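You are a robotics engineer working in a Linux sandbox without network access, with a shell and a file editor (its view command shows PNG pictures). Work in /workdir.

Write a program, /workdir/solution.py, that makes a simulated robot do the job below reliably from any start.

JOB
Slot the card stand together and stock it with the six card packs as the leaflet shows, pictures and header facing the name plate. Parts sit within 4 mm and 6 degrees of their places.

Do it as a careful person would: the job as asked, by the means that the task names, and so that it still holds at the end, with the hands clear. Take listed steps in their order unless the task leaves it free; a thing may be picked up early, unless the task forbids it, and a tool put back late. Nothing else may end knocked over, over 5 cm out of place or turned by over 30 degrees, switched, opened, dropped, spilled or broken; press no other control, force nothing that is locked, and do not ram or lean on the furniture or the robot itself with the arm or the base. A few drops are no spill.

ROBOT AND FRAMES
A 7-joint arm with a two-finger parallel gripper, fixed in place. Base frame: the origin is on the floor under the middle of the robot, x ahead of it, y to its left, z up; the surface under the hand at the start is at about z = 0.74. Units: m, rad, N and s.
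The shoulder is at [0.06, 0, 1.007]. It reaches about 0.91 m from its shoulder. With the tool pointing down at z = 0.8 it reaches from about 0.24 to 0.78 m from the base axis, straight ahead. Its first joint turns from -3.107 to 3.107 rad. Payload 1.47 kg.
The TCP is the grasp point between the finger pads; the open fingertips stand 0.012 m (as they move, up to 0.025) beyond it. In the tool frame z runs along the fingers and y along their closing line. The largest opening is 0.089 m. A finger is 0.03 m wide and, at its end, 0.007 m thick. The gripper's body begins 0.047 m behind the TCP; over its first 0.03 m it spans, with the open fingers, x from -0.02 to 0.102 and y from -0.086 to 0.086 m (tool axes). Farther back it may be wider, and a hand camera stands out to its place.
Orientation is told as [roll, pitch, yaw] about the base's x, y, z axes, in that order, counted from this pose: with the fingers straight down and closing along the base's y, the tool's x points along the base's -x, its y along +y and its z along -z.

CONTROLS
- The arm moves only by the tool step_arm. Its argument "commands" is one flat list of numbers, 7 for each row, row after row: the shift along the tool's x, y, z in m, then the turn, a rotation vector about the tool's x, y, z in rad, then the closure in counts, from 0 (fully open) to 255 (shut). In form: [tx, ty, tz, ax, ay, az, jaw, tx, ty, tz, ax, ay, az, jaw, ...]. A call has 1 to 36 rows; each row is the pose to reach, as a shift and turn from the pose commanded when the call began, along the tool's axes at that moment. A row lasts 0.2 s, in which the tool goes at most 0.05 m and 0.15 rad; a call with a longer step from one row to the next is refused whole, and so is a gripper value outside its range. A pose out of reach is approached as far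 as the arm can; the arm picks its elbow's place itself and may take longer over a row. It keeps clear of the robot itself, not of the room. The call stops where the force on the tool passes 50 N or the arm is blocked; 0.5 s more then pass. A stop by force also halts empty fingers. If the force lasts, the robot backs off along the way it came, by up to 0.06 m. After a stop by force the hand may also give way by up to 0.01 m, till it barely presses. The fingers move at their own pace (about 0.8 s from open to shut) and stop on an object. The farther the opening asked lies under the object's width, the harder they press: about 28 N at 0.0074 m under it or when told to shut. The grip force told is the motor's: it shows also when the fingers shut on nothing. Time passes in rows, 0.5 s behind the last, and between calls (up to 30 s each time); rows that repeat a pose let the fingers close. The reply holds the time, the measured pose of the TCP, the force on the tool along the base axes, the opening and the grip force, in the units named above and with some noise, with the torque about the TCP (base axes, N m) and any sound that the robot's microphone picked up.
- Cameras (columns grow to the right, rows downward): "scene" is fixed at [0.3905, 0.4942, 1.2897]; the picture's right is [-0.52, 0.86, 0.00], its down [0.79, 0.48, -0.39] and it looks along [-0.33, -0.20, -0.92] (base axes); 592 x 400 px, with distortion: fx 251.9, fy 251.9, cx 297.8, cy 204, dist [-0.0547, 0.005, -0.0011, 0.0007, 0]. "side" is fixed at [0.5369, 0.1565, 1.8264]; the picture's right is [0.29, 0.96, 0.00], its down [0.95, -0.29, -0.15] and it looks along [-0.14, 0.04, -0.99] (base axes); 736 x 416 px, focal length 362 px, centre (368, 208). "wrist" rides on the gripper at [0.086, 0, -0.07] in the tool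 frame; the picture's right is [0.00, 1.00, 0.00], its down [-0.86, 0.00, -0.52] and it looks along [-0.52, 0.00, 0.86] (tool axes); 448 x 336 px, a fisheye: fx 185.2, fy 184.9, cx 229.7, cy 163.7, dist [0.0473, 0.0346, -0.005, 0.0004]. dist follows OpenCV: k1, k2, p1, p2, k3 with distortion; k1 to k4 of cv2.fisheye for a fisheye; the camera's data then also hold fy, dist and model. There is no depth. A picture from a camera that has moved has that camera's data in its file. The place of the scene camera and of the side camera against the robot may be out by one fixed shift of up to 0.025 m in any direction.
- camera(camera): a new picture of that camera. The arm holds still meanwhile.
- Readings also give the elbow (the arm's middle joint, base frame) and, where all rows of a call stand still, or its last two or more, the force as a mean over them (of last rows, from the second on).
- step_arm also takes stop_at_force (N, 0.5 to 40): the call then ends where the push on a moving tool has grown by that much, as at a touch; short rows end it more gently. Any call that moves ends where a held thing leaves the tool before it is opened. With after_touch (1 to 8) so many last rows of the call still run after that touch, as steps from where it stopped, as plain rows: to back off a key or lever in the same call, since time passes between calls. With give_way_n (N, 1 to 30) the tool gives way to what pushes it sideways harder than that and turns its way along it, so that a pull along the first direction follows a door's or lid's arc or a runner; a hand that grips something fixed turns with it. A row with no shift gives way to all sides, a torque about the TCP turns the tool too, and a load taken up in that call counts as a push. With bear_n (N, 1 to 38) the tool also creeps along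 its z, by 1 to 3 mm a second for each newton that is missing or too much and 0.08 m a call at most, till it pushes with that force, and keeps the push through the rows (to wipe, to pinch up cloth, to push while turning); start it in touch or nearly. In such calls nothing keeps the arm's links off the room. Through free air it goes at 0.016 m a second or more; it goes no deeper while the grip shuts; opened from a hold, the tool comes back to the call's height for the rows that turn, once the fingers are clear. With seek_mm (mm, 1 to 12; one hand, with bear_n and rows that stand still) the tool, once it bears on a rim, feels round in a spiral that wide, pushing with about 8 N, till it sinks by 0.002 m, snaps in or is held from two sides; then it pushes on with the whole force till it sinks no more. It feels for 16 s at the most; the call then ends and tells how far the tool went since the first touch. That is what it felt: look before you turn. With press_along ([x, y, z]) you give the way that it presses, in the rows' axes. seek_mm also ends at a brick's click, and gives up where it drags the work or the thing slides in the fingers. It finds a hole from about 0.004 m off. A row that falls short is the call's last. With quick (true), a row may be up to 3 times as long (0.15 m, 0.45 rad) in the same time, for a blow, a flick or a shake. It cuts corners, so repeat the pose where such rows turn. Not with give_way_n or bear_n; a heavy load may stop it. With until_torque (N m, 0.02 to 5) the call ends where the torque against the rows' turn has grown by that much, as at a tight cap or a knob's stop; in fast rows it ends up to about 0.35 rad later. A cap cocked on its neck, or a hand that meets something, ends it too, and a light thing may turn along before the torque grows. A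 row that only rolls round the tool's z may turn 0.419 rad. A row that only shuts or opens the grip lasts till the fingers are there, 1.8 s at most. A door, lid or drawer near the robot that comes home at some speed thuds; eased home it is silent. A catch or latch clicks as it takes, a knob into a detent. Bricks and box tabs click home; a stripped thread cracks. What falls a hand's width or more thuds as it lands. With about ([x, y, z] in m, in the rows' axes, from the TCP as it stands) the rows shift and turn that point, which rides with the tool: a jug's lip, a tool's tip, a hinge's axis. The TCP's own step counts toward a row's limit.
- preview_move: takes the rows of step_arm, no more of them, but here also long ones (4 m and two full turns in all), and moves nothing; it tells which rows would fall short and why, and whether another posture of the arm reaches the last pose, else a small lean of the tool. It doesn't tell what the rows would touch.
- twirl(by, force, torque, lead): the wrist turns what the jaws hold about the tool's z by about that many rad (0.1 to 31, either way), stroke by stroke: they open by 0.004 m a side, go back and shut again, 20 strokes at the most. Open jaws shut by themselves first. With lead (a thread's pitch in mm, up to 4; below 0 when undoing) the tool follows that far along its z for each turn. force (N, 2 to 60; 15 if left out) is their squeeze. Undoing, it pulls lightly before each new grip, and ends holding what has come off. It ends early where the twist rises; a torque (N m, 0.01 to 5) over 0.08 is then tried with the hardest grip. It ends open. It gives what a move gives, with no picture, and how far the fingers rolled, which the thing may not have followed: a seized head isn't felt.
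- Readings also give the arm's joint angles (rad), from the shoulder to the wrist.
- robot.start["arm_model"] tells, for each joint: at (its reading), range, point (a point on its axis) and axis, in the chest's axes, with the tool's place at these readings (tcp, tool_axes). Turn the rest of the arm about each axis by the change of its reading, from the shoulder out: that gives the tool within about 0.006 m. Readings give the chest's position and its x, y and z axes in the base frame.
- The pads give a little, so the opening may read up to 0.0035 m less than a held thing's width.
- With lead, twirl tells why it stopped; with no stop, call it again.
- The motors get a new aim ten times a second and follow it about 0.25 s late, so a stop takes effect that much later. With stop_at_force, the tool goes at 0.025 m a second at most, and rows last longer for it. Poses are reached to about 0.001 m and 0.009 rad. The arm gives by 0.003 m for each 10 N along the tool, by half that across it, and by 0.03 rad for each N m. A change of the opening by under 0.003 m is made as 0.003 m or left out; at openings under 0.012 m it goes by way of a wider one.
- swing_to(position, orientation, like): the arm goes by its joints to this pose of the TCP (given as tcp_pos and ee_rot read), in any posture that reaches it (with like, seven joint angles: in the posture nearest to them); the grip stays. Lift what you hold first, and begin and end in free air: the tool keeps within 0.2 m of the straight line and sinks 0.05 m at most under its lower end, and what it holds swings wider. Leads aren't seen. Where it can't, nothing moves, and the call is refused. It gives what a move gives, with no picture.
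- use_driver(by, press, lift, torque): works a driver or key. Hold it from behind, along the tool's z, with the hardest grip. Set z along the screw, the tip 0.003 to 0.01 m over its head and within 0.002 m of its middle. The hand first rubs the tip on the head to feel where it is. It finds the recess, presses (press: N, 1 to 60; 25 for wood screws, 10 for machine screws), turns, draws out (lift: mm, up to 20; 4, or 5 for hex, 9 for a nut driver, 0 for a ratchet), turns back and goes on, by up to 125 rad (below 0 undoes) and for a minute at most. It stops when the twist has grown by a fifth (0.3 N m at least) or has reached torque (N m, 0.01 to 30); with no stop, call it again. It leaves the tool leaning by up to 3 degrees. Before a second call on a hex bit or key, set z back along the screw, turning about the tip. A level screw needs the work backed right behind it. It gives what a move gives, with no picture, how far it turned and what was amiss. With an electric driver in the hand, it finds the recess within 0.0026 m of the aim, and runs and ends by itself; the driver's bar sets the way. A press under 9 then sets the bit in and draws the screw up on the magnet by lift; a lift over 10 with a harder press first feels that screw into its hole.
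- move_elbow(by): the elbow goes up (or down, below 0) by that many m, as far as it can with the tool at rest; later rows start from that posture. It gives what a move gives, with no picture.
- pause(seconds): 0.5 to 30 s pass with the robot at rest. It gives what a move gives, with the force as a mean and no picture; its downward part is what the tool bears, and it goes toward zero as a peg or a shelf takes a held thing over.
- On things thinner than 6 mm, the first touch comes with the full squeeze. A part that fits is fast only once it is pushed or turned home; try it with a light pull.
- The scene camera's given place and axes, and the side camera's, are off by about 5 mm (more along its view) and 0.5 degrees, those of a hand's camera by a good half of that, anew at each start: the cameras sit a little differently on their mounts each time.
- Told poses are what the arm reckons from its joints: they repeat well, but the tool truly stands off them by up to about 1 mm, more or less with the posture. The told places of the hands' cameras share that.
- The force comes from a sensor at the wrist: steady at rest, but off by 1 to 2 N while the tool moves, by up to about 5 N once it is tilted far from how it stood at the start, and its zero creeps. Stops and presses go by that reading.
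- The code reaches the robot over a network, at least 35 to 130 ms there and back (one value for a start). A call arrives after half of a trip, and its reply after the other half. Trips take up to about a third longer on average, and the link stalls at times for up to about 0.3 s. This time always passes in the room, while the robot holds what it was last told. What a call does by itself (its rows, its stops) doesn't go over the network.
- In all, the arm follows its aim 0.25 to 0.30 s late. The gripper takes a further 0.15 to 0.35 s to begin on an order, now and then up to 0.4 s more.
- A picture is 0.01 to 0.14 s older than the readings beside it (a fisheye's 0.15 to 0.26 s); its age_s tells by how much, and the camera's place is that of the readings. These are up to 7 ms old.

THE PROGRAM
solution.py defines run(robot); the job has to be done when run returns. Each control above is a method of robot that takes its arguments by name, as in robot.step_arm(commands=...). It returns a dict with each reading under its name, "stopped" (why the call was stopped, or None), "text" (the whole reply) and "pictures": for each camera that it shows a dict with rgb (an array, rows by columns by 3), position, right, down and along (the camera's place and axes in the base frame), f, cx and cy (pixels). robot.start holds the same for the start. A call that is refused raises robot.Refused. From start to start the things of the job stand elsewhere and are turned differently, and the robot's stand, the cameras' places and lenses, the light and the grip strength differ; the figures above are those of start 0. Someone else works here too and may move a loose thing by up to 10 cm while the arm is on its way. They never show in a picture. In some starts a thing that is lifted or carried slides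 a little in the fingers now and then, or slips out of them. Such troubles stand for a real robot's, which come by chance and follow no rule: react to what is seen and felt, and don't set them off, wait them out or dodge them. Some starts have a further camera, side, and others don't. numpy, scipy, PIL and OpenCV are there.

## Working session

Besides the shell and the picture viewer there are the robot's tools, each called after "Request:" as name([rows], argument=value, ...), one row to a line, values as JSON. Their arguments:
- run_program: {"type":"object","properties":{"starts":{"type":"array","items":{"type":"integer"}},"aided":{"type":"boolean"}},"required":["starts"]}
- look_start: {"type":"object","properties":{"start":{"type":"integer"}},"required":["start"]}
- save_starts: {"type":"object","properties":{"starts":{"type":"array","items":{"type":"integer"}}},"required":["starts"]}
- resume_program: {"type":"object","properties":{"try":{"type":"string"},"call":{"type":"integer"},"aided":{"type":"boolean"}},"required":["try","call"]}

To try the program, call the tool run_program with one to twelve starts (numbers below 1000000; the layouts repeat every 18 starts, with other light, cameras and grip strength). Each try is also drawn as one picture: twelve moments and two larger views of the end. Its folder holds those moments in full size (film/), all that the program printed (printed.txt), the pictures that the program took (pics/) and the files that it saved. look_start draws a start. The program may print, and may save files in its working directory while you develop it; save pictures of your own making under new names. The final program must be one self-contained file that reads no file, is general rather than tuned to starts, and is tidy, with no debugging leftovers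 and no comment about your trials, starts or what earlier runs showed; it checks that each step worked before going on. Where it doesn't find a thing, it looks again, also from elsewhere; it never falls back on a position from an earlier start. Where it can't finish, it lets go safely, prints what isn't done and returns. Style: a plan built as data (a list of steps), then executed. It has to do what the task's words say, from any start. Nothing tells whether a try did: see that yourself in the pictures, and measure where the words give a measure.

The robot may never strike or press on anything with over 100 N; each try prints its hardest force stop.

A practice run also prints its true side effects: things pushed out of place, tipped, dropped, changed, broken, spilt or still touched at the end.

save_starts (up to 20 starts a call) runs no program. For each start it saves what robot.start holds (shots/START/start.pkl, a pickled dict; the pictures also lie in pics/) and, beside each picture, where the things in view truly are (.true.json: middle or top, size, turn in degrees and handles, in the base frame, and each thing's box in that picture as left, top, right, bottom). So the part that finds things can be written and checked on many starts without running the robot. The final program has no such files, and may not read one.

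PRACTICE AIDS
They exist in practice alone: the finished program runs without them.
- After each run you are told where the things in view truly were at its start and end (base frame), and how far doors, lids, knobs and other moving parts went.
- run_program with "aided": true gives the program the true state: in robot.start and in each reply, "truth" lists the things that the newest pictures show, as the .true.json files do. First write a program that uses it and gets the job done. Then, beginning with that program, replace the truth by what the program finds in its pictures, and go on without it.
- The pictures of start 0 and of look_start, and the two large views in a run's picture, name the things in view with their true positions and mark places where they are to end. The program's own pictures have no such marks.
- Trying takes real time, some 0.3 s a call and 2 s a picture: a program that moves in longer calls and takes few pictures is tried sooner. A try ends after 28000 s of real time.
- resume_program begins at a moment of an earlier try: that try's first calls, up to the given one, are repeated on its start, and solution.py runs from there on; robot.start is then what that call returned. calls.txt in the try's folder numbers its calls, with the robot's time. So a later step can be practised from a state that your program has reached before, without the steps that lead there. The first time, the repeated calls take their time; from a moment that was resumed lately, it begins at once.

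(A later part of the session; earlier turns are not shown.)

```bash
cd /workdir && cat src/d_*.py src/e_*.py
```

```text
# ---------------------------------------------------------------- finding things

GROUND = np.stack(np.meshgrid(np.arange(-1.2, 1.3, 0.006), np.arange(-1.2, 1.2, 0.006), MAT), axis=-1)[:, :, 0]
SPACE = np.mgrid[-0.36:0.6:0.009, -0.31:0.34:0.009, 0.002:0.2:0.012].reshape(3, -1).T


def white_of(pictures):
    """The colour of white things, from the brightest pixels that are not burnt out."""
    colours = np.vstack([picture.rgb[::4, ::4].reshape(-1, 3) for picture in pictures])
    colours = colours[colours.max(1) < 235]
    return np.median(colours[colours.min(1) > np.percentile(colours.min(1), 85)], axis=0)


def blue_ground(picture):
    """Which points of the ground the picture shows in the mat's blue."""
    pixels = picture.project(GROUND)
    red, green, blue = np.moveaxis(sample(cv2.blur(picture.rgb, (3, 3)), pixels) / white_of([picture]), -1, 0)
    mask = picture.inside(pixels) & (blue > 1.55 * red + 0.01) & (blue > 1.2 * green)
    return cv2.morphologyEx(mask.astype(np.uint8), cv2.MORPH_OPEN, np.ones((4, 4))) > 0


def mat_frame(points):
    """The frame on the middle of the mat, with y away from the robot, or None if these points do not span it."""
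    fits = []
    for yaw in np.arange(0, 360, 0.25) * DEG:
        low, high = np.percentile(points[::3] @ turn(Z, yaw)[:3, :2], (0.2, 99.8), axis=0)
        if high[0] - low[0] > high[1] - low[1] and low[1] + high[1] > 0:
            fits.append((np.prod(high - low), yaw, low, high))
    _, yaw, low, high = min(fits)
    if (np.abs(high - low - MAT_SIZE) < (0.03, 0.06)).all():
        return turn(Z, yaw) @ shift((low[0] + high[0]) / 2, low[1] + MAT_SIZE[1] / 2, MAT)
    return None


# Each hue is a range of log(red / green) and log(blue / green): its two ends and its width.
HUES = {
    "blue": ((-0.48, 0.72), (-0.22, 0.47), 0.08),
    "white": ((-0.03, 0.02), (0.16, -0.13), 0.07),
    "walnut": ((0.24, -0.1), (0.62, -0.52), 0.08),
    "pine": ((0.22, -0.42), (0.47, -0.8), 0.07),
    "oak": ((0.26, -0.2), (0.8, -1.2), 0.15),
    "plum": ((1.3, 0.62), (1.7, 0.8), 0.12),
    "pink": ((0.62, 0.24), (0.9, 0.33), 0.1),
    "yellow": ((0.3, -1.55), (0.5, -2.7), 0.13),
    "red": ((1.6, 0.18), (2.4, 0.35), 0.17),
}
CARD = ("white", box((-30, 30), (-11, -9), (-30, 30))), (None, box((-20, 20), (-11, -9), (-24, 24)))

# The hue of each thing, and the patches on it that have another.
LOOKS = {
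    "bench": ("white", ("blue", BENCH.boxes[0] + (0 * Z, np.full(3, 0.1 * MM)))),
    "rack": ("oak",),
    "plinth": ("walnut", ("white", box((-50, 50), (-74, -61), (-1, 1)))),
    "left side": ("oak",), "right side": ("oak",), "low rail": ("oak",), "tall rail": ("oak",),
    "header": ("plum", ("white", box((-52, 52), (-3, -2), (89, 114)))),
    "shelf": ("pine",),
    "rose pack": ("pink", *CARD), "sunflower pack": ("yellow", *CARD), "strawberry pack": ("red", *CARD),
}


def hue_numbers(name, points):
    """The hue at points on a thing, as its number; one past the last for what has no one hue."""
    ground, *patches = LOOKS.get(name, (None,))
    hues = [*HUES, None]
    numbers = np.full(len(points), hues.index(ground))
    for hue, (middle, half) in patches:
        numbers[(np.abs(points - middle) < half).all(1)] = hues.index(hue)
    return numbers


def skin(family):
    """Points spread evenly over a thing and what rides on it, in no order, with their normals and hues."""
    rows = []
    for body in family:
        boxes, seat = body.shape.boxes, inverse(family[0].pose) @ body.pose
        areas = np.cumsum(np.repeat(4 * np.prod(boxes[:, 1], axis=1, keepdims=True) / boxes[:, 1], 2))
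        ranks = np.linspace(0, 1, int(areas[-1] / (4 * MM) ** 2))
        steps = np.outer(np.arange(len(ranks)) + 0.5, 1.1673039782614 ** -np.arange(1.0, 5)) % 1
        faces = np.searchsorted(areas, steps[:, 3] * areas[-1])
        normals = np.eye(3)[faces // 2 % 3] * (faces % 2 * 2 - 1)[:, None]
        points = boxes[faces // 6, 0] + boxes[faces // 6, 1] * np.where(normals == 0, 2 * steps[:, :3] - 1, normals)
        bare = ~(np.abs((points + 0.1 * MM * normals)[:, None] - boxes[:, 0]) < boxes[:, 1]).all(2).any(1)
        rows.append(np.column_stack([apply(seat, points), normals @ seat[:3, :3].T, hue_numbers(body.name, points), ranks])[bare])
    rows = np.vstack(rows)
    rows = rows[np.argsort(rows[:, 7])]
    return rows[:, :3], rows[:, 3:6], rows[:, 6].astype(int)


class Sight:
    """What a picture shows that the known things do not account for."""

    def __init__(self, picture, white, things):
        self.picture, self.rays = picture, picture.rays().reshape(-1, 3)
        light = np.log(cv2.GaussianBlur(picture.rgb, (0, 0), 0.8) / white + 0.004).reshape(-1, 3)
        chroma = light[:, ::2] - light[:, 1:2]
        self.hues = np.ones((len(HUES) + 1, len(chroma)), np.float32)
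        for k, (start, end, width) in enumerate(HUES.values()):
            way, off = np.subtract(end, start), chroma - start
            off -= np.clip(off @ way / (way @ way), 0, 1)[:, None] * way
            self.hues[k] = 1 / (1 + ((off ** 2).sum(1) / width ** 2) ** 2)
        self.vague = 0.3 - 0.6 * self.hues[2:-1].max(0)
        self.depth = np.where(picture.inside(picture.grid()), 9.0, 0.0).ravel()
        self.known = 1 - self.hues[5:-1].max(0)
        self.cover(None, picture.hand.pose, hand_boxes(picture.width)[:-2] + (0 * Z, np.full(3, 2 * MM)))
        for body in things:
            self.cover(body.name, body.pose, body.shape.boxes)

    def cover(self, name, pose, boxes):
        """Takes a known thing into account: it hides what is behind it and explains its own hue."""
        eye = apply(inverse(pose), self.picture.pose[:3, 3])
        for middle, half in boxes:
            towards = pose[:3, :3] @ (middle - eye)
            clear = towards @ towards - half @ half
            index = np.flatnonzero(self.rays @ towards > (np.sqrt(clear) if clear > 0 else -np.inf))
            ways = self.rays[index] @ pose[:3, :3] + 1e-12
            through, across = (middle - eye) / ways, half / np.abs(ways)
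            near = (through - across).max(1)
            hit = (near > 0) & (near < (through + across).min(1)) & (near < self.depth[index])
            index, points = index[hit], eye + ways[hit] * near[hit, None]
            self.depth[index], self.known[index] = near[hit], self.hues[hue_numbers(name, points), index]

    def gains(self, local, hues):
        """For points in the camera's frame: their distance, whether they show, and how much better their hues would fit."""
        height, width = self.picture.rgb.shape[:2]
        column, row = np.moveaxis(self.picture.pixels(local) + 0.5, -1, 0).astype(int)
        index = row.clip(0, height - 1) * width + column.clip(0, width - 1)
        own, known, distance = self.hues[hues, index], self.known[index], np.sqrt(np.einsum("...j,...j", local, local))
        return distance, distance < self.depth[index] + 0.004, own - known + (1 - own) * (1 - known) * self.vague[index]


class Hunt:
    """The search for one thing, with what rides on it, in what the pictures leave unexplained."""

    def __init__(self, sights, family, bench):
        self.sights, self.shape, self.bench = sights, family[0].shape, bench
        self.points, self.normals, self.hues = skin(family)
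        self.middle = (self.points.min(0) + self.points.max(0)) / 2
        self.random = np.random.default_rng(len(sights))
        self.level, self.tried = True, []

    def gain(self, poses, count):
        """How much of the pictures the thing would explain in each pose, and what part that is of all that would show."""
        total, most = np.zeros((2, len(poses)))
        for sight in self.sights:
            seen = inverse(sight.picture.pose) @ poses
            turned = seen[:, :3, :3].transpose(0, 2, 1)
            local = self.points[:count] @ turned + seen[:, None, :3, 3]
            distance, shows, gain = sight.gains(local, self.hues[:count])
            weight = shows * (-np.einsum("npj,npj->np", local, self.normals[:count] @ turned) / distance).clip(0)
            total, most = total + (weight * gain).mean(1), most + weight.mean(1)
        return total, total / (most + 0.1)

    def merits(self, poses, count):
        total, purity = self.gain(poses, count)
        return total * np.abs(purity) ** 1.5

    def grounded(self, poses):
        floor = MAT - (poses[..., 2, :3] @ self.points[:300].T).min(-1)
        poses[..., 2, 3] = floor if self.level else np.maximum(floor - 0.007, poses[..., 2, 3])
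        return poses

    def seeds(self, count):
        """Random poses through the places that show the thing's hue from all sides."""
        space = apply(self.bench, SPACE[SPACE[:, 2] < 0.1] if self.level else SPACE)
        votes = np.zeros(len(space))
        for sight in self.sights:
            _, shows, gain = sight.gains(apply(inverse(sight.picture.pose), space), np.bincount(self.hues).argmax())
            votes += shows * np.where(gain < 0, 2 * gain, gain)
        chances = (votes - 0.25 * votes.max()).clip(1e-9)
        poses = np.tile(np.eye(4), (count, 1, 1))
        if self.level:
            yaws = Rotation.from_rotvec(np.outer(self.random.uniform(0, 2 * np.pi, count), Z)).as_matrix()
            poses[:, :3, :3] = yaws @ self.random.choice(LIES[self.shape], count)[:, :3, :3]
        else:
            poses[:, :3, :3] = Rotation.from_quat(self.random.normal(size=(count, 4))).as_matrix()
        through = np.einsum("nij,nj->ni", poses[:, :3, :3], self.random.choice(self.points, count))
        poses[:, :3, 3] = self.random.choice(space, count, p=chances / chances.sum()) - through
        return self.grounded(poses)

    def climb(self, poses, sizes, count):
        """Improves each pose by random moves of these sizes."""
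        freedom, tries = ((1, 1, 0, 0, 0, 18), 16) if self.level else ((1, 1, 1, 18, 18, 18), 32)
        for size in sizes:
            steps = size * self.random.normal(size=(len(poses), tries, 6)) * freedom
            steps *= self.random.random(steps.shape) < 0.7 * (np.arange(tries) > 0)[:, None]
            turns = Rotation.from_rotvec(steps[..., 3:].reshape(-1, 3)).as_matrix().reshape(-1, tries, 3, 3)
            moved = np.repeat(poses[:, None], tries, axis=1)
            moved[..., :3, :3] = turns @ moved[..., :3, :3]
            moved[..., :3, 3] += steps[..., :3] + (poses[:, None] - moved)[..., :3, :3] @ self.middle
            merits = self.merits(self.grounded(moved).reshape(-1, 4, 4), count).reshape(-1, tries)
            poses = moved[np.arange(len(poses)), merits.argmax(1)]
        return poses

    def best(self, poses, count, keep):
        """The best of these poses on the bench, leaving out those that fill the same space as a better or a tried one."""
        spread, kept = np.diag(2 * self.points.std(0)), list(self.tried)

        def bulk(pose):
            return np.c_[pose[:3, :3] @ spread @ pose[:3, :3].T, apply(pose, self.middle)]

        bulks = [bulk(pose) for pose in kept]
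        for pose in poses[np.argsort(-self.merits(poses, count))[:20 * keep]]:
            fresh = not bulks or np.linalg.norm(np.array(bulks) - bulk(pose), axis=(1, 2)).min() > 0.014
            if fresh and apply(inverse(self.bench) @ pose, self.middle)[0] > SPACE[0, 0] and len(kept) < len(self.tried) + keep:
                kept.append(pose)
                bulks.append(bulk(pose))
        return np.array(kept[len(self.tried):]).reshape(-1, 4, 4)

    def flipped(self, poses):
        """Each pose with its half turns, which fill about the same space."""
        flips = [shift(*self.middle) @ turn(axis, np.pi) @ shift(*-self.middle) for axis in (0 * Z, Z, X, Y)]
        return (poses[:, None] @ np.array(flips[:2 if self.shape in FIXTURES else 4])).reshape(-1, 4, 4)

    def candidates(self, level):
        """A few new poses that fit the hues well: flat on the bench, or else in any way."""
        self.level = level
        poses = self.best(self.seeds(4000 if level else 9000), 60, 40)
        poses = self.best(self.climb(poses, np.geomspace(0.015, 0.005, 6), 80), 300, 8)
        poses = self.best(self.climb(self.flipped(poses), np.geomspace(0.008, 0.003, 5), 160), 600, 6)
        poses = self.climb(poses, np.geomspace(0.004, 0.001, 5), 400)
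        self.tried += list(poses)
        return poses


def leeway(body, along, across):
    """The give of a thing, in mm and degrees alike: as it slides on a level face, and as it lifts or tips."""
    up = np.abs(body.pose[2, :3])
    across *= body.shape not in FIXTURES
    return give(*(along + (across - along) * up), *(across + (along - across) * up))


def settled(body):
    """The pose of a thing made to rest flat on the table, the mat or the plinth, or None if it does not."""
    pose = body.pose
    down = np.abs(pose[2, :3]).argmax()
    axis = np.cross(pose[:3, down] * np.sign(pose[2, down]), Z)
    pose = frame(turn(axis, 1)[:3, :3] @ pose[:3, :3], pose[:3, 3])
    drop = min((level - lowest(pose, body.shape.boxes) for level in (TABLE, MAT, MAT + 0.018)), key=abs)
    return shift(z=drop) @ pose if np.linalg.norm(axis) < 2 * DEG and abs(drop) < 2.5 * MM else None


def find(sights, family, things, hints=()):
    """Looks for a thing in the pictures, first where hinted, and puts it where it fits best. Tells whether it fits well."""
    body, pictures, hunt = family[0], [sight.picture for sight in sights], Hunt(sights, family, things[0].pose)
    trials = [(0, 0, 0, body.pose)]

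    def weigh(poses, tipping):
        for pose in poses:
            body.put(pose)
            for size in (4, 1.5):
                found = sum(fit(pictures, family, things + family, {body: leeway(body, size, tipping * size)}).values())
            (total,), (purity,) = hunt.gain(body.pose[None], 1500)
            sound = share(found) * (purity > 0.08 and found[0].sum() > 25 and not amiss(found, 0.6))
            trials.append((total * sound ** 4, sound, len(trials), body.pose))

    weigh(hints, 0.5)
    for level in (True, body.shape in FIXTURES) * 2:
        if max(trials)[1] < 0.82:
            poses = hunt.candidates(level)
            weigh(poses[:2] if body.shape in FIXTURES else poses, 0.7 if level else 1)
    if body.shape in STANCES and max(trials)[1]:
        weigh(hunt.flipped(max(trials)[3][None])[1:], 1)
    poses = np.array([max(trials)[3], max(trials)[3] @ HALF_TURN])
    body.put(poses[hunt.merits(poses, 5000).argmax() if body.shape in (PLINTH, PACK, HEADER) else 0])
    body.found = trials
    return max(trials)[1] > 0.68


# For each kind of pack: how pale its colour is at the most, and the ink of its picture, in tenths,
# every ten degrees clockwise from the top on circles of 19 and 23 mm.
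PRINTS = {
    "rose pack": (0.55, "000288870000000005884000000068882000", "000038810000000000760000000008820000"),
    "sunflower pack": (0.27, "98" * 18, "71" * 18),
    "strawberry pack": (0.3, "359303999956600864028899983059899619", "008000332101110000002239837027043010"),
}
CLOCK = np.array([(np.sin(a), 0, np.cos(a)) for a in np.arange(36) * 10 * DEG])
PRINT_RINGS = np.vstack([19 * CLOCK, 23 * CLOCK, 26.5 * CLOCK / np.abs(CLOCK).max(1, keepdims=True)]) * MM - 0.0102 * Y


def true_turn(pictures, white, body, things):
    """The turn that brings a pack's pose in line with its printed front, or None if the pictures ask for none."""
    palest, *rings = PRINTS[body.name]
    inks, scores = np.array([list(map(int, ring)) for ring in rings]), np.zeros((2, 4))
    for picture, (side, flip) in itertools.product(pictures, enumerate((np.eye(4), HALF_TURN))):
        pose, eye = body.pose @ flip, picture.pose[:3, 3]
        points, sight = apply(pose, PRINT_RINGS), pose[:3, 3] - eye
        pixels, facing = picture.project(points), unit(sight) @ pose[:3, 1]
        shows = (picture.inside(pixels) & in_view(picture, points, [b for b in things if b is not body])).reshape(3, 36)
        if facing < 0.25 or shows[2].sum() < 8:
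            continue
        colours = sample(picture.rgb, pixels.reshape(3, 36, 2)) / white + 1e-4
        light, weight = colours.min(-1), min(1, 0.3 * facing / np.linalg.norm(sight))
        front = np.median((light / colours.max(-1))[2, shows[2]]) > palest
        scores[side] += weight if front else -weight
        paper = np.max([np.roll(light[2] * shows[2], k) for k in range(-2, 3)], axis=0)
        clear = shows[:2] & (paper > 0)
        if front and clear.sum(1).min() >= 12:
            def pattern(ink):
                return unit(np.concatenate([row[ok] - row[ok].mean() for row, ok in zip(ink, clear)]))
            seen = pattern(-np.minimum(light[:2] / (paper + 1e-6), 1))
            scores[side] += [weight * seen @ pattern(np.roll(inks, 9 * k, axis=1)) for k in range(4)]
    scores[:, 0] += 0.15
    side, quarter = np.unravel_index(scores.argmax(), scores.shape)
    return (np.eye(4), HALF_TURN)[side] @ QUARTERS[quarter] if side or quarter else None

# ---------------------------------------------------------------- room for the hand

class Room:
    """The boxes that the hand has to keep clear of."""

    def __init__(self, bodies):
        self.bodies = bodies
        self.axes = np.array([body.pose[:3, :3] for body in bodies for _ in body.shape.boxes])
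        self.middles = np.concatenate([apply(body.pose, body.shape.boxes[:, 0]) for body in bodies])
        self.halves = np.concatenate([body.shape.boxes[:, 1] for body in bodies])

    def gap(self, pose, boxes, enough=0.03):
        """The least distance between these boxes and the room; below zero where they overlap."""
        spans = self.middles - apply(pose, boxes[:, 0])[:, None]
        outside = np.maximum(np.abs(np.einsum("nmj,mjk->nmk", spans, self.axes)) - self.halves, 0)
        mine, theirs = np.nonzero(np.linalg.norm(outside, axis=2) - np.linalg.norm(boxes[:, 1], axis=1)[:, None] < enough)
        if not len(mine):
            return enough
        other = np.einsum("ji,pjk->pki", pose[:3, :3], self.axes[theirs])
        own = np.broadcast_to(np.eye(3), other.shape)
        axes = np.concatenate([own, other, np.cross(own[:, :, None], other[:, None]).reshape(-1, 9, 3)], axis=1)
        length = np.linalg.norm(axes, axis=2)
        distance = np.abs(np.einsum("paj,pj->pa", axes, spans[mine, theirs] @ pose[:3, :3]))
        distance -= np.einsum("paj,pj->pa", np.abs(axes), boxes[mine, 1])
        distance -= np.einsum("pak,pk->pa", np.abs(np.einsum("paj,pkj->pak", axes, other)), self.halves[theirs])
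        return min(enough, np.where(length > 0.05, distance / (length + 1e-9), -1).max(1).min())

    def arm_gap(self, tool):
        """The same for the wrist and the forearm, less an allowance for the elbow's swing."""
        return min(self.gap(pose, boxes, 0.04) for pose, boxes in arm_links(tool)) - 0.01


def to_polar(tool):
    """A tool pose as radius, bearing and height, its lean and its spin, the last two as the arm sees them."""
    x, y, _ = tool[:3, 3] - SHOULDER
    bearing = np.arctan2(y, x)
    rotation = turn(Z, -bearing) @ tool @ DOWN
    axis = np.cross(Z, rotation[:3, 2])
    lean = unit(axis) * np.arctan2(np.linalg.norm(axis), rotation[2, 2])
    spin = wrap(yaw_of(turn(lean, -1) @ rotation) - np.pi)
    return np.array([np.hypot(x, y), bearing, tool[2, 3], lean[0], lean[1], spin])


def from_polar(polar):
    radius, bearing, height, lean_x, lean_y, spin = polar
    return flat(SHOULDER[0], 0, height, bearing) @ shift(radius) @ turn((lean_x, lean_y, 0), 1) @ turn(Z, spin + np.pi) @ DOWN


def within_reach(polar, spare=0.01):
    """The pose, drawn in towards the shoulder as far as the arm needs."""
    polar = np.array(polar)
    while reach_left(from_polar(polar)) < spare and polar[0] > 0.3:
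        polar[0] -= 0.003
    return from_polar(polar)


def line(start, end, stride=0.02):
    """Poses along the straight way from one pose to another."""
    distance, angle = apart(start, end)
    count = int(max(distance / stride, angle / (4 * stride))) + 1
    step = untwist(inverse(start) @ end)
    return [start @ twist(step * k / count) for k in range(1, count + 1)]


def strain(tools):
    """How awkward poses are for the arm: leaning, stretched out, folded up or at the end of the wrist's turn."""
    spans = (tools[..., :3, 3] - SHOULDER) * (1, 1, 0)
    outward, across, along = unit(spans), tools[..., :3, 0], tools[..., :3, 2]
    lean = lean_of(tools)
    spin = np.abs(np.arctan2(np.cross(outward, across)[..., 2], (outward * across).sum(-1)))
    room_behind = np.linalg.norm(spans, axis=-1) - 0.35 * (outward * along).sum(-1)
    spare = reach_left(tools)
    cost = (lean / (45 * DEG)) ** 2 + 2 * np.clip(1 - spare / 0.015, 0, 1) + 2 * np.clip((spin / DEG - 160) / 12, 0, 1)
    cost = cost + 30 * np.clip(0.4 - room_behind, 0, None) * np.clip(lean / (20 * DEG), 0, 1) ** 2
    return np.where((lean > 66 * DEG) | (spare < MM) | (across[..., 2] < -0.6), np.inf, cost)


def vantage(eye, target, spins, squint=17 * DEG):
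    """The easiest tool pose from which the camera looks from about this place at the target, past the fingers."""
    along = unit(np.subtract(target, eye))
    poses = []
    for spin in spins:
        inward = -turn(Z, np.arctan2(eye[1], eye[0] - SHOULDER[0]) + spin * DEG)[:3, 0]
        down = unit(inward - along * (inward @ along))
        wanted = frame(np.array([np.cross(down, along), down, along]).T, eye) @ turn(X, -squint) @ inverse(CAMERA)
        pose = within_reach(to_polar(wanted), 0.015)
        poses.append((strain(pose) + 15 * apart(pose, wanted)[0] + abs(spin) / 300, spin, pose))
    return min(poses)[2]


def arch_over(start, end, height, spin_from):
    """Three legs: up to a height, across round the shoulder, and down. The wrist stays within its turn."""
    first, last = to_polar(start), to_polar(end)
    first[5] = spin_from
    spare = min(0.01, reach_left(start), reach_left(end)) - 1e-4
    corners = [first, first.copy(), last.copy(), last]
    corners[1][2], corners[2][2] = max(height, first[2]), max(height, last[2])
    legs = []
    for a, b in zip(corners, corners[1:]):
        count = int(np.linalg.norm((b - a) * (1, 0.65, 1, 0.25, 0.25, 0.18)) / 0.015 + 0.95)
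        legs.append([within_reach(a + (b - a) * k / count, spare) for k in range(1, count + 1)])
    return legs


def route(room, load, start, end, spin_from, floor):
    """The lowest way above a floor that keeps the load, boxes with their seats on the tool, clear of the room."""
    def gap(tool):
        return min(room.arm_gap(tool), *(room.gap(tool @ seat, boxes) for seat, boxes in load))

    needs = min(gap(start), 0.003) - 1.5 * MM, 0.025, min(gap(end), 0.003) - 1.5 * MM
    hang = max(tool[2, 3] - lowest(tool @ seat, boxes) for tool in (start, end) for seat, boxes in load)
    for height in np.arange(max(floor + hang, min(start[2, 3], end[2, 3])), 1.3, 0.015):
        legs = arch_over(start, end, height, spin_from)
        if all(gap(pose) >= needs[k] for k in (1, 0, 2) for pose in legs[k]):
            return legs
    raise Trouble("there is no free way")
```

```bash
cd /workdir && cat src/f_*.py src/g_*.py src/h_*.py
```

```text
# ---------------------------------------------------------------- grips

PAD = np.array([(x, 0, z) for x in np.arange(-14.5, 15) for z in np.arange(-29.5, 0)]) * MM


def grips(block, axis, anchor, tilts, depths, offsets=(0,), cost=0.0, copies=(np.eye(4),)):
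    """Grips that close on a block along an axis, leaning about that axis, with the tips a depth past an anchor.

    A grip is the tool's pose in the thing's frame, the width between the pads and a cost, which
    grows as the pads touch less of the block.
    """
    middle, half = box(*block)
    closing, width = np.eye(3)[axis], 2 * half[axis]
    found = []
    for tilt, side, depth, offset in itertools.product(tilts, (1, -1), depths, offsets):
        along = turn(closing, tilt * DEG)[:3, :3] @ -Z
        axes = np.array([np.cross(side * closing, along), side * closing, along]).T
        tips = frame(axes, np.multiply(anchor, MM)) @ shift(offset * MM, 0, depth * MM)
        touching = PAD[(np.abs(apply(tips, PAD) - middle) < half).all(1)]
        if len(touching) >= 45 and touching.std(0).sum() > 6 * MM:
            weakness = 25 / np.sqrt(len(touching)) + abs(offset) / 20
            found += [(copy @ tips @ shift(z=-fingertip(width)), width, cost + weakness) for copy in copies]
    return found


def panel_grips(height):
    return grips(((-98, 98), PLY, (0, height)), 1, (0, 0, height), range(-30, 31, 10), (14, 19))


TILTS = (-62, -55, -45, -35, -25, -15, 0, 15, 25, 35, 45, 55, 62)
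SIDE_GRIPS = grips((PLY, (5, 65), (11.5, 110)), 0, (0, 19, 110), (-10, 0, 10), (18,))
GRIPS = {
    LEFT_SIDE: SIDE_GRIPS,
    RIGHT_SIDE: SIDE_GRIPS,
    LOW_RAIL: panel_grips(38),
    TALL_RAIL: panel_grips(72),
    HEADER: panel_grips(125),
    SHELF: (grips(DIVIDER, 0, (0, 0, 53), TILTS, (4, 9, 15, 25), (-12, -6, 0, 6, 12))
            + grips(DIVIDER, 0, (0, 0, 30), (-120, -90, -60, -45, 45, 60, 90, 120), (0, 8), cost=1)
            + grips(DIVIDER, 1, (0, 0, 45), TILTS, (4, 10, 20), (-10, 0, 10))),
    PACK: (grips(PACK_BLOCK, 0, (0, 0, 38), TILTS, (7, 12, 20), (-10, -5, 0, 5, 10), copies=QUARTERS)
           + grips(PACK_BLOCK, 0, (0, 0, 0), (-135, -120, -105, -90, -75, -60, -45, 45, 60, 75, 90, 105, 120, 135),
                   (-4, 0, 6), cost=1, copies=QUARTERS[:2])
           + grips(PACK_BLOCK, 1, (0, 0, 38), TILTS, (15, 28), (-15, 0, 15), copies=QUARTERS)),
}
GRIPS = {shape: [np.array(column) for column in zip(*rows)] for shape, rows in GRIPS.items()}


def opening(width, tight=False):
    """How wide the fingers open to take a thing of this width, or to let it go in a tight place."""
    return min(FULL_OPENING, width + (0.004 if tight and width > 0.012 else 0.012 if tight else 0.016))


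class Spot:
    """A pose where a thing rests or is to rest, and what each grip costs there.

    way lists the offsets, in the base frame, by which the thing comes down to it;
    back is the side from which the camera sees little of it.
    """

    def __init__(self, room, shape, pose, way=(0.03 * Z,), taking=False, back=np.zeros(3)):
        self.room, self.shape, self.pose, self.way, self.taking = room, shape, pose, way, taking
        self.itself = Room([Body("", shape, pose)])
        self.tools = pose @ GRIPS[shape][0]
        self.guess = np.maximum(strain(self.tools), strain(shift(*way[0]) @ self.tools))
        self.guess += np.maximum(self.tools[:, :3, 0] @ back, 0)
        self.known = {}

    def cost(self, grip):
        if grip not in self.known:
            self.known[grip] = self.guess[grip] + self.tightness(grip)
        return self.known[grip]

    def tightness(self, grip):
        tool, width = self.tools[grip], GRIPS[self.shape][1][grip]
        hand = hand_boxes(opening(width) if self.taking else max(width, opening(0.005, True)))
        if self.itself.gap(tool, hand_boxes(opening(width, True))) < 1.5 * MM:
            return np.inf
        least = np.inf
        for pose in [tool, *(tool @ shift(z=-back) for back in (0.012, 0.025, 0.045)), *(shift(*w) @ tool for w in self.way)]:
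            least = min(least, self.room.gap(pose, hand, 0.008))
            if least < (1.5 if self.taking else 0.4) * MM:
                return np.inf
        if min(self.room.arm_gap(tool @ shift(z=-back)) for back in (0, 0.045)) < 0.003:
            return np.inf
        return 3 * (1 - least / 0.008) ** 2


def best_grip(start, goals):
    """The cheapest grip that suits a spot and one of the goals: its cost, its number and that goal."""
    guesses = GRIPS[start.shape][2] + start.guess + np.array([goal.guess for goal in goals])
    best = (np.inf, None, None)
    for k, grip in zip(*np.unravel_index(np.argsort(guesses, axis=None), guesses.shape)):
        if guesses[k, grip] >= best[0]:
            break
        if np.isfinite(start.cost(grip)):
            cost = GRIPS[start.shape][2][grip] + start.cost(grip) + goals[k].cost(grip)
            if cost < best[0]:
                best = (cost, grip, goals[k])
    return best


def mat_stops(room, shape, bench):
    """Free places on the mat to set a thing down for a new grip: a spot to put it on and one to take it from."""
    probe = np.array([box((-25, 25), (-25, 25), (12, 100))])
    places = [bench @ shift(x, y) for x in np.arange(-0.34, 0.35, 0.015) for y in np.arange(-0.24, 0.15, 0.015)]
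    loose = Room([body for body in room.bodies if body.shape is not BENCH])

    def merit(place):
        radius = np.linalg.norm((place[:3, 3] - SHOULDER)[:2])
        return loose.gap(place, probe, 0.06) - 0.35 * max(0, abs(radius - 0.56) - 0.08) - 0.01 * abs(radius - 0.56)

    def on_mat(pose):
        middle, half = shape.boxes[0]
        seen = inverse(bench) @ pose
        return (np.abs(apply(seen, middle)[:2]) + np.abs(seen[:2, :3]) @ half < MAT_SIZE / 2 - 0.005).all()

    places, stops = sorted(places, key=merit, reverse=True)[:250], []
    for rest, yaw in itertools.product(RESTS[shape], range(0, 360, 30)):
        chosen = []
        for pose in (place @ turn(Z, yaw * DEG) @ rest for place in places):
            if all(np.linalg.norm((pose - other)[:3, 3]) > 0.07 for other in chosen):
                chosen += [pose] if on_mat(pose) and loose.gap(pose, shape.boxes) > 0.015 else []
            if len(chosen) == 4:
                break
        stops += [(Spot(room, shape, pose), Spot(room, shape, pose, taking=True)) for pose in chosen]
    return stops


def rack_stops(room, shape, rack):
    """The same for a panel, in the free slots of the rack: upright, or on its end."""
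    others = Room([body for body in room.bodies if body is not rack])
    poses = [rack.pose @ shift(*slot[:3, 3]) @ flip @ stance
             for _, slot in RACK_SLOTS for flip in (np.eye(4), HALF_TURN) for stance in STANCES[shape]]
    return [(Spot(room, shape, pose, (0.022 * Z,)), Spot(room, shape, pose, taking=True))
            for pose in poses if others.gap(pose, shape.boxes) > 0.005]


def plan_grip(start, goals, stops, direct=True):
    """The first grip and goal of the cheapest way to one of the goals, with as few stopovers as will do."""
    best = best_grip(start, goals) if direct else (np.inf, None, None)
    if best[0] < 7.5:
        return best[1:]
    stops, onward = stops(), {goal: 0.0 for goal in goals}
    for _ in range(3):
        last, onward = onward, {}
        for put, take in stops:
            if put not in last:
                cost, _, goal = best_grip(take, list(last))
                if goal:
                    onward[put] = last[goal] + cost
        ways = [(cost + onward[put], grip, put) for put in onward for cost, grip, _ in [best_grip(start, [put])]]
        best = min([best, *ways], key=lambda way: way[0])
        if best[2] or not onward:
            break
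    return best[1:]


# ---------------------------------------------------------------- the arm

class Arm:
    """Moves the tool and keeps track of where it was told to be (aim) and where it is (tool)."""

    def __init__(self, robot):
        self.robot, self.reading = robot, robot.start
        self.jaw, self.holding, self.correction = 0.0, None, np.eye(4)
        self.aim = self.tool

    @property
    def told(self):
        return frame(Rotation.from_euler("xyz", self.reading["ee_rot"]).as_matrix(), self.reading["tcp_pos"]) @ DOWN

    @property
    def tool(self):
        return self.correction @ self.told

    @property
    def width(self):
        return self.reading["width"]

    @property
    def spin(self):
        """The wrist's spin as in to_polar, but counted on past half a turn where the last joint is."""
        joint = -self.reading["joint angles"][6]
        return joint + wrap(to_polar(self.aim)[5] - joint)

    def correct(self, tool):
        """Takes note of where the tool truly is."""
        self.aim = tool @ inverse(self.tool) @ self.aim
        self.correction = tool @ inverse(self.told)

    def call(self, control, **arguments):
        try:
            return getattr(self.robot, control)(**arguments)
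        except self.robot.Refused as refusal:
            raise Trouble(f"the robot refused: {refusal}") from refusal

    def send(self, poses, **options):
        """One call. Gives why it stopped, or None."""
        back = inverse(self.aim)
        rows = [float(value) for pose in poses for value in (*untwist(back @ pose), self.jaw)]
        self.reading = self.call("step_arm", commands=rows, **options)
        distance, angle = apart(self.tool, poses[-1])
        stopped = self.reading["stopped"] or ("it fell short" if distance > 0.005 or angle > 0.04 else None)
        if not stopped:
            self.aim = poses[-1]
        elif "stop_at_force" in options:
            way = untwist(back @ poses[-1])
            self.aim = self.aim @ twist(way * ((back @ self.tool)[:3, 3] @ way[:3]) / (way[:3] @ way[:3]))
        if stopped and ("stop_at_force" not in options or apart(self.aim, self.tool)[0] > 0.003):
            self.aim = self.tool
        if self.holding and ("left the tool" in (stopped or "") or self.width < max(self.holding - 0.002, self.holding / 2)):
            self.holding = None
            raise Trouble("the part slipped out of the fingers")
        return stopped

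    def follow(self, poses, speed):
        """Goes through the poses, easing in and out, at most at this speed in m/s."""
        poses = [self.aim, *poses]
        steps = [untwist(inverse(a) @ b) for a, b in zip(poses, poses[1:])]
        marks = np.cumsum([0] + [max(np.linalg.norm(s[:3]), 0.2 * np.linalg.norm(s[3:]), 1e-6) for s in steps])
        stride, at, k, rows = 0.0, 0.0, 0, []
        while at < marks[-1]:
            stride = min(0.2 * speed, 0.028, stride + 0.006, 0.003 + np.sqrt(0.01 * (marks[-1] - at)))
            at = min(at + stride, marks[-1])
            k = min(np.searchsorted(marks, at, "right"), len(steps)) - 1
            rows.append(poses[k] @ twist(steps[k] * (at - marks[k]) / (marks[k + 1] - marks[k])))
        rows.append(poses[-1])
        for first in range(0, len(rows), 36):
            stopped = self.send(rows[first:first + 36])
            if stopped:
                raise Trouble(f"a move stopped: {stopped}")
        self.aim = self.aim @ twist(0.3 * untwist(inverse(self.aim) @ self.tool))

    def move(self, pose, speed=0.06):
        self.follow([pose], speed)

    def feel(self, pose, force, speed=0.025):
        """Goes straight to the pose unless it meets this force; tells whether it did."""
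        poses = line(self.aim, pose, 0.2 * speed)
        return any(self.send(poses[first:first + 36], stop_at_force=force) for first in range(0, len(poses), 36))

    def open_to(self, width):
        self.jaw, self.holding = float(np.clip(255 * (1 - width / FULL_OPENING), 0, 255)), None
        self.send([self.aim] * 2)

    def raise_elbow(self):
        if abs(self.reading["joint angles"][2]) > 0.5:
            self.reading = self.call("move_elbow", by=0.3)

    def unwind(self):
        """Swings back into the plain posture, high above the bench, if the shoulder has wound itself up."""
        if abs(self.reading["joint angles"][2]) > 1.4:
            polar, spin = to_polar(self.aim), np.clip(self.spin, -2.5, 2.5)
            self.follow(arch_over(self.aim, self.aim, 1.1, self.spin)[0] or [self.aim], 0.14)
            pose = from_polar((0.45, polar[1], 1.12, 0, 0, spin))
            angles = Rotation.from_matrix((pose @ DOWN)[:3, :3]).as_euler("xyz")
            self.reading = self.call("swing_to", position=pose[:3, 3].tolist(), orientation=angles.tolist(),
                                     like=[float(polar[1]), -0.1, 0, 1.7, 0, 1.5, float(-spin)])
            self.correction, self.aim = np.eye(4), pose

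    def look(self, mount):
        return Picture(self.call("camera", camera="wrist")["pictures"]["wrist"], mount, self.width)


# ---------------------------------------------------------------- the plan

# place: in mm from the middle of the plinth's top, with the name plate towards -y.
# aim: how far from that place to steer. way: where the part pauses on its way down, from the aim.
Step = namedtuple("Step", "action part place aim way reversible", defaults=("", None, (0, 0, 0), (), False))
TIERS = (("rose", 35, 74), ("sunflower", 0, 40), ("strawberry", -35, 6))
FITTINGS = [
    Step("fit", "left side", (-85, 0, -11), way=((0, 0, 22),)),
    Step("fit", "right side", (85, 0, -11), way=((0, 0, 22),)),
    Step("fit", "low rail", (0, -52.5, 2.7), way=((0, 0, 39),), reversible=True),
    Step("fit", "tall rail", (0, -17.5, 2.7), way=((0, 0, 73),), reversible=True),
    Step("fit", "tall rail", (0, 17.5, 36.7), way=((0, 0, 73),), reversible=True),
    Step("fit", "header", (0, 52.5, 70.7), way=((0, 0, 73),)),
    *(Step("fit", "shelf", (0, y, z), (0, 0.8, 0), ((0, -5, 70), (0, -5, 44), (0, 0, 42)), True) for _, y, z in TIERS),
    *(Step("fit", f"{kind} pack", (42 * side, y, z + 42), (1.5 * side, 0, 3.5), ((0, 0, 62),))
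      for kind, y, z in TIERS for side in (-1, 1)),
]
PLAN = [Step("survey"), Step("gather"), *FITTINGS, Step("inspect")]
```

```bash
cd /workdir && cat src/i_*.py
```

```text
# ---------------------------------------------------------------- keeping track of the bench

SWAY = give(1.2, 1.2, 0.8, 0.1, 0.1, 0.1)
MOUNTING = give(2, 2, 2, 0.4, 0.4, 0.4)
SEATED = give(0.7, 0.7, 0.4, 0.7, 0.7, 0.5)
STANDING = give(0.4, 0.4, 0, 0, 0, 0.2)

# Where the camera goes to survey the bench, and what it looks at, in the bench's frame.
VIEWS = (((0.15, -0.22, 0.36), (0.17, -0.18)), ((0.38, -0.25, 0.34), (0.33, -0.15)), ((0.43, -0.02, 0.34), (0.33, -0.07)),
         ((0.15, 0.04, 0.34), (0.22, -0.03)), ((-0.12, 0.0, 0.36), (-0.12, -0.06)), ((-0.31, -0.19, 0.36), (-0.24, -0.14)))


def looseness(body):
    """How far a thing at rest may be from where it is thought to be."""
    return SEATED if body.parent else leeway(body, 1.5, 1.5 if settled(body) is None else 0.3)


class Watcher:
    """Moves the hand and its camera about, and keeps a picture of the bench in mind."""

    def __init__(self, robot):
        self.arm = Arm(robot)
        self.mount = Body("camera", None, CAMERA)
        self.things, self.missing, self.placed = [], [], {}
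        self.bench = self.rack = self.plinth = self.white = self.held = None

    def room(self, *without):
        return Room([body for body in self.things if body not in without])

    def loose(self):
        return [body for body in self.things if body.shape in GRIPS and body.parent is None]

    def go(self, pose, speed=0.14, floor=MAT + 0.085):
        arm = self.arm
        load = [(np.eye(4), hand_boxes(round(arm.width, 3)))]
        arm.correct(arm.told)
        if self.held:
            load.append((self.held.local, self.held.shape.boxes))
        else:
            arm.unwind()
        up, across, down = route(self.room(self.held), load, arm.aim, pose, arm.spin, floor)
        if lean_of(pose) > 30 * DEG and down:
            arm.follow([arm.aim, *up, *across], speed)
            arm.raise_elbow()
            up = across = []
        arm.follow([*up, *across, *down, pose], speed)
        arm.raise_elbow()

    def spread(self, width):
        """Sets the opening, after lifting the hand as far as that needs."""
        room, arm = self.room(), self.arm
        lifts = [shift(z=height) @ arm.aim for height in np.arange(0, 0.1, 0.01)]
        clear = next((pose for pose in lifts if room.gap(pose, hand_boxes(width)) > 0.003), lifts[0])
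        if clear is not lifts[0]:
            arm.move(clear)
        arm.open_to(width)

    def look(self):
        picture = self.arm.look(self.mount)
        if self.held:
            self.held.parent = picture.hand
        return picture

    def measure(self, free):
        """Takes a picture, places the hand by all that it shows, and fits what is free."""
        picture = self.look()
        found = fit([picture], self.things[2:], self.things, {picture.hand: SWAY, **free})
        self.arm.correct(picture.hand.pose)
        return picture, found

    def views(self, poses):
        """Pictures from those of these poses that the hand can get to."""
        pictures = []
        for pose in poses:
            if min(self.room().gap(pose, hand_boxes(0.004)), self.room().arm_gap(pose)) > 0.027:
                self.go(pose, floor=MAT + 0.17)
                pictures.append(self.look())
        return pictures

    def circle(self, target, spins=(-100, 0, 100), height=0.27):
        """Pictures of a place from several sides."""
        bearing = np.arctan2(target[1], target[0] - SHOULDER[0])
        eyes = {spin: target + height * Z + 0.11 * turn(Z, bearing + spin * DEG)[:3, 0] for spin in spins}
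        return self.views(vantage(eyes[spin], target, (spin,)) for spin in sorted(spins, reverse=bool(self.arm.spin > 0)))

    def tour(self, spins=range(-150, 151, 30)):
        bench = self.bench.pose
        return self.views(vantage(apply(bench, eye), apply(bench, (*target, 0)), spins) for eye, target in VIEWS)

    def find_bench(self):
        """Looks down from high up till it has seen the whole mat. Gives the last picture."""
        blue, bearing = blue_ground(self.look()), to_polar(self.arm.aim)[1]
        for swing in (0, 0, 25, -25, 60, -60, 100, -100):
            if blue.sum() > 300:
                bearing = np.arctan2(*(GROUND[blue].mean(0) - SHOULDER)[1::-1])
            eye = apply(flat(SHOULDER[0], 0, 1.2, np.clip(bearing + swing * DEG, -2.6, 2.6)), 0.44 * X)
            pose = vantage(eye, eye - Z, (0,), 0)
            self.arm.follow(sum(arch_over(self.arm.aim, pose, 1.09, self.arm.spin), []), 0.16)
            picture = self.look()
            blue |= blue_ground(picture)
            pose = mat_frame(GROUND[blue]) if blue.sum() > 2000 else None
            if pose is not None:
                self.bench = Body("bench", BENCH, pose)
                self.things = [self.bench, Body("leaflet", LEAFLET, pose @ LEAFLET_PLACE)]
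                return picture
        raise Trouble("the mat is nowhere to be seen")

    def adjust(self, pictures, mount=False):
        """Fits all things, and the hand in each picture, to these pictures."""
        free = {self.mount: MOUNTING} if mount else {}
        free.update({picture.hand: 0.6 * SWAY for picture in pictures})
        free.update({body: looseness(body) for body in self.things[2:]})
        return fit(pictures, self.things[2:], self.things, free)

    def lose(self, body):
        """Notes that a thing, with what rides on it, is not where it was."""
        self.missing.append([body] + [other for other in self.things if body in other.chain()[1:]])
        self.things = [other for other in self.things if other not in self.missing[-1]]

    def hints(self, body):
        """Where a lost thing is likely to be: where it was, and the slots and places that take it."""
        poses = [body.pose] if body.pose[2, 3] else []
        if body.shape in GRIPS and body.shape not in RESTS:
            poses += [self.rack.pose @ slot for name, slot in RACK_SLOTS if name == body.name]
            poses += [self.place(step) for step in FITTINGS if step.part == body.name]
        return poses

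    def place(self, step):
        return self.plinth.pose @ shift(*np.multiply(step.place, MM))

    def in_place(self, step, body, distance, angle):
        middle = shift(*body.shape.boxes[:, 0].mean(0))
        flips = (np.eye(4), HALF_TURN)[:1 + step.reversible]
        return any(np.less(apart(self.place(step) @ flip @ middle, body.pose @ middle), (distance, angle)).all() for flip in flips)

    def read(self, pictures, body):
        """Sets a pack's pose right by its print. Tells whether it had been wrong."""
        change = true_turn(pictures, self.white, body, self.things) if body.shape is PACK else None
        if change is not None:
            body.local = body.local @ change
        return change is not None

    def locate(self, pictures):
        """Searches these pictures for what is missing, for as long as that finds more."""
        found = []
        while self.missing:
            sights, count = [Sight(picture, self.white, self.things) for picture in pictures], len(found)
            for family in list(self.missing):
                body, before = family[0], family[0].pose
                if find(sights, family, self.things, self.hints(body)):
                    self.missing.remove(family)
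                    self.things += family
                    found.append((body, before))
                    for sight, member in itertools.product(sights, family):
                        sight.cover(member.name, member.pose, member.shape.boxes)
                else:
                    body.put(before)
            if len(found) == count:
                break
        for body, before in found:
            pose = settled(body)
            body.put(body.pose if pose is None else pose)
            if body.shape is PACK:
                body.put(max((body.pose @ quarter for quarter in QUARTERS), key=lambda pose: pose[:3, 2] @ before[:3, 2]))
                self.read(pictures, body)

    def search(self, pictures):
        """Locates what is missing, and looks from other places while something is not found."""
        self.locate(pictures)
        for spins in ((-30, 0, 30), (-120, 120)):
            if self.missing:
                pictures = pictures + self.tour(spins)
                self.locate(pictures)
        return pictures

    def survey(self):
        self.arm.open_to(0.004)
        pictures = [self.find_bench(), *self.tour()]
        self.white = white_of(pictures)
        fit(pictures, self.things, self.things,
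            {self.bench: give(6, 6, 0, 0, 0, 1), self.things[1]: give(6, 6, 1, 1, 0, 1), self.mount: MOUNTING})
        self.rack, self.plinth = Body("rack", RACK, np.eye(4)), Body("plinth", PLINTH, np.eye(4))
        self.missing = [[self.rack, *(Body(name, SHAPES[name], slot, self.rack) for name, slot in RACK_SLOTS)], [self.plinth]]
        pictures = self.search(pictures)
        if self.missing:
            raise Trouble(f"the {self.missing[0][0].name} is nowhere to be seen")
        pictures += self.circle(self.plinth.pose[:3, 3])
        self.adjust(pictures, mount=True)
        self.missing = [[Body(step.part, SHAPES[step.part], np.eye(4))] for step in FITTINGS[::-1] if SHAPES[step.part] in RESTS]
        self.adjust(self.search(pictures), mount=True)

    def take_stock(self, target):
        """Looks round a place, finds again what has moved, and notes which parts are still in the stand."""
        self.spread(0.004)
        pictures = self.circle(target)
        for body, found in self.adjust(pictures).items():
            if body in self.things and amiss(found, 0.6 if body in self.loose() else 0.45):
                self.lose(body)
        self.adjust(self.search(pictures))
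        for step, body in list(self.placed.items()):
            if body in self.things and self.in_place(step, body, 0.008, 10 * DEG):
                body.put(body.pose, self.plinth)
            else:
                body.put(self.placed.pop(step).pose)
        return pictures
```

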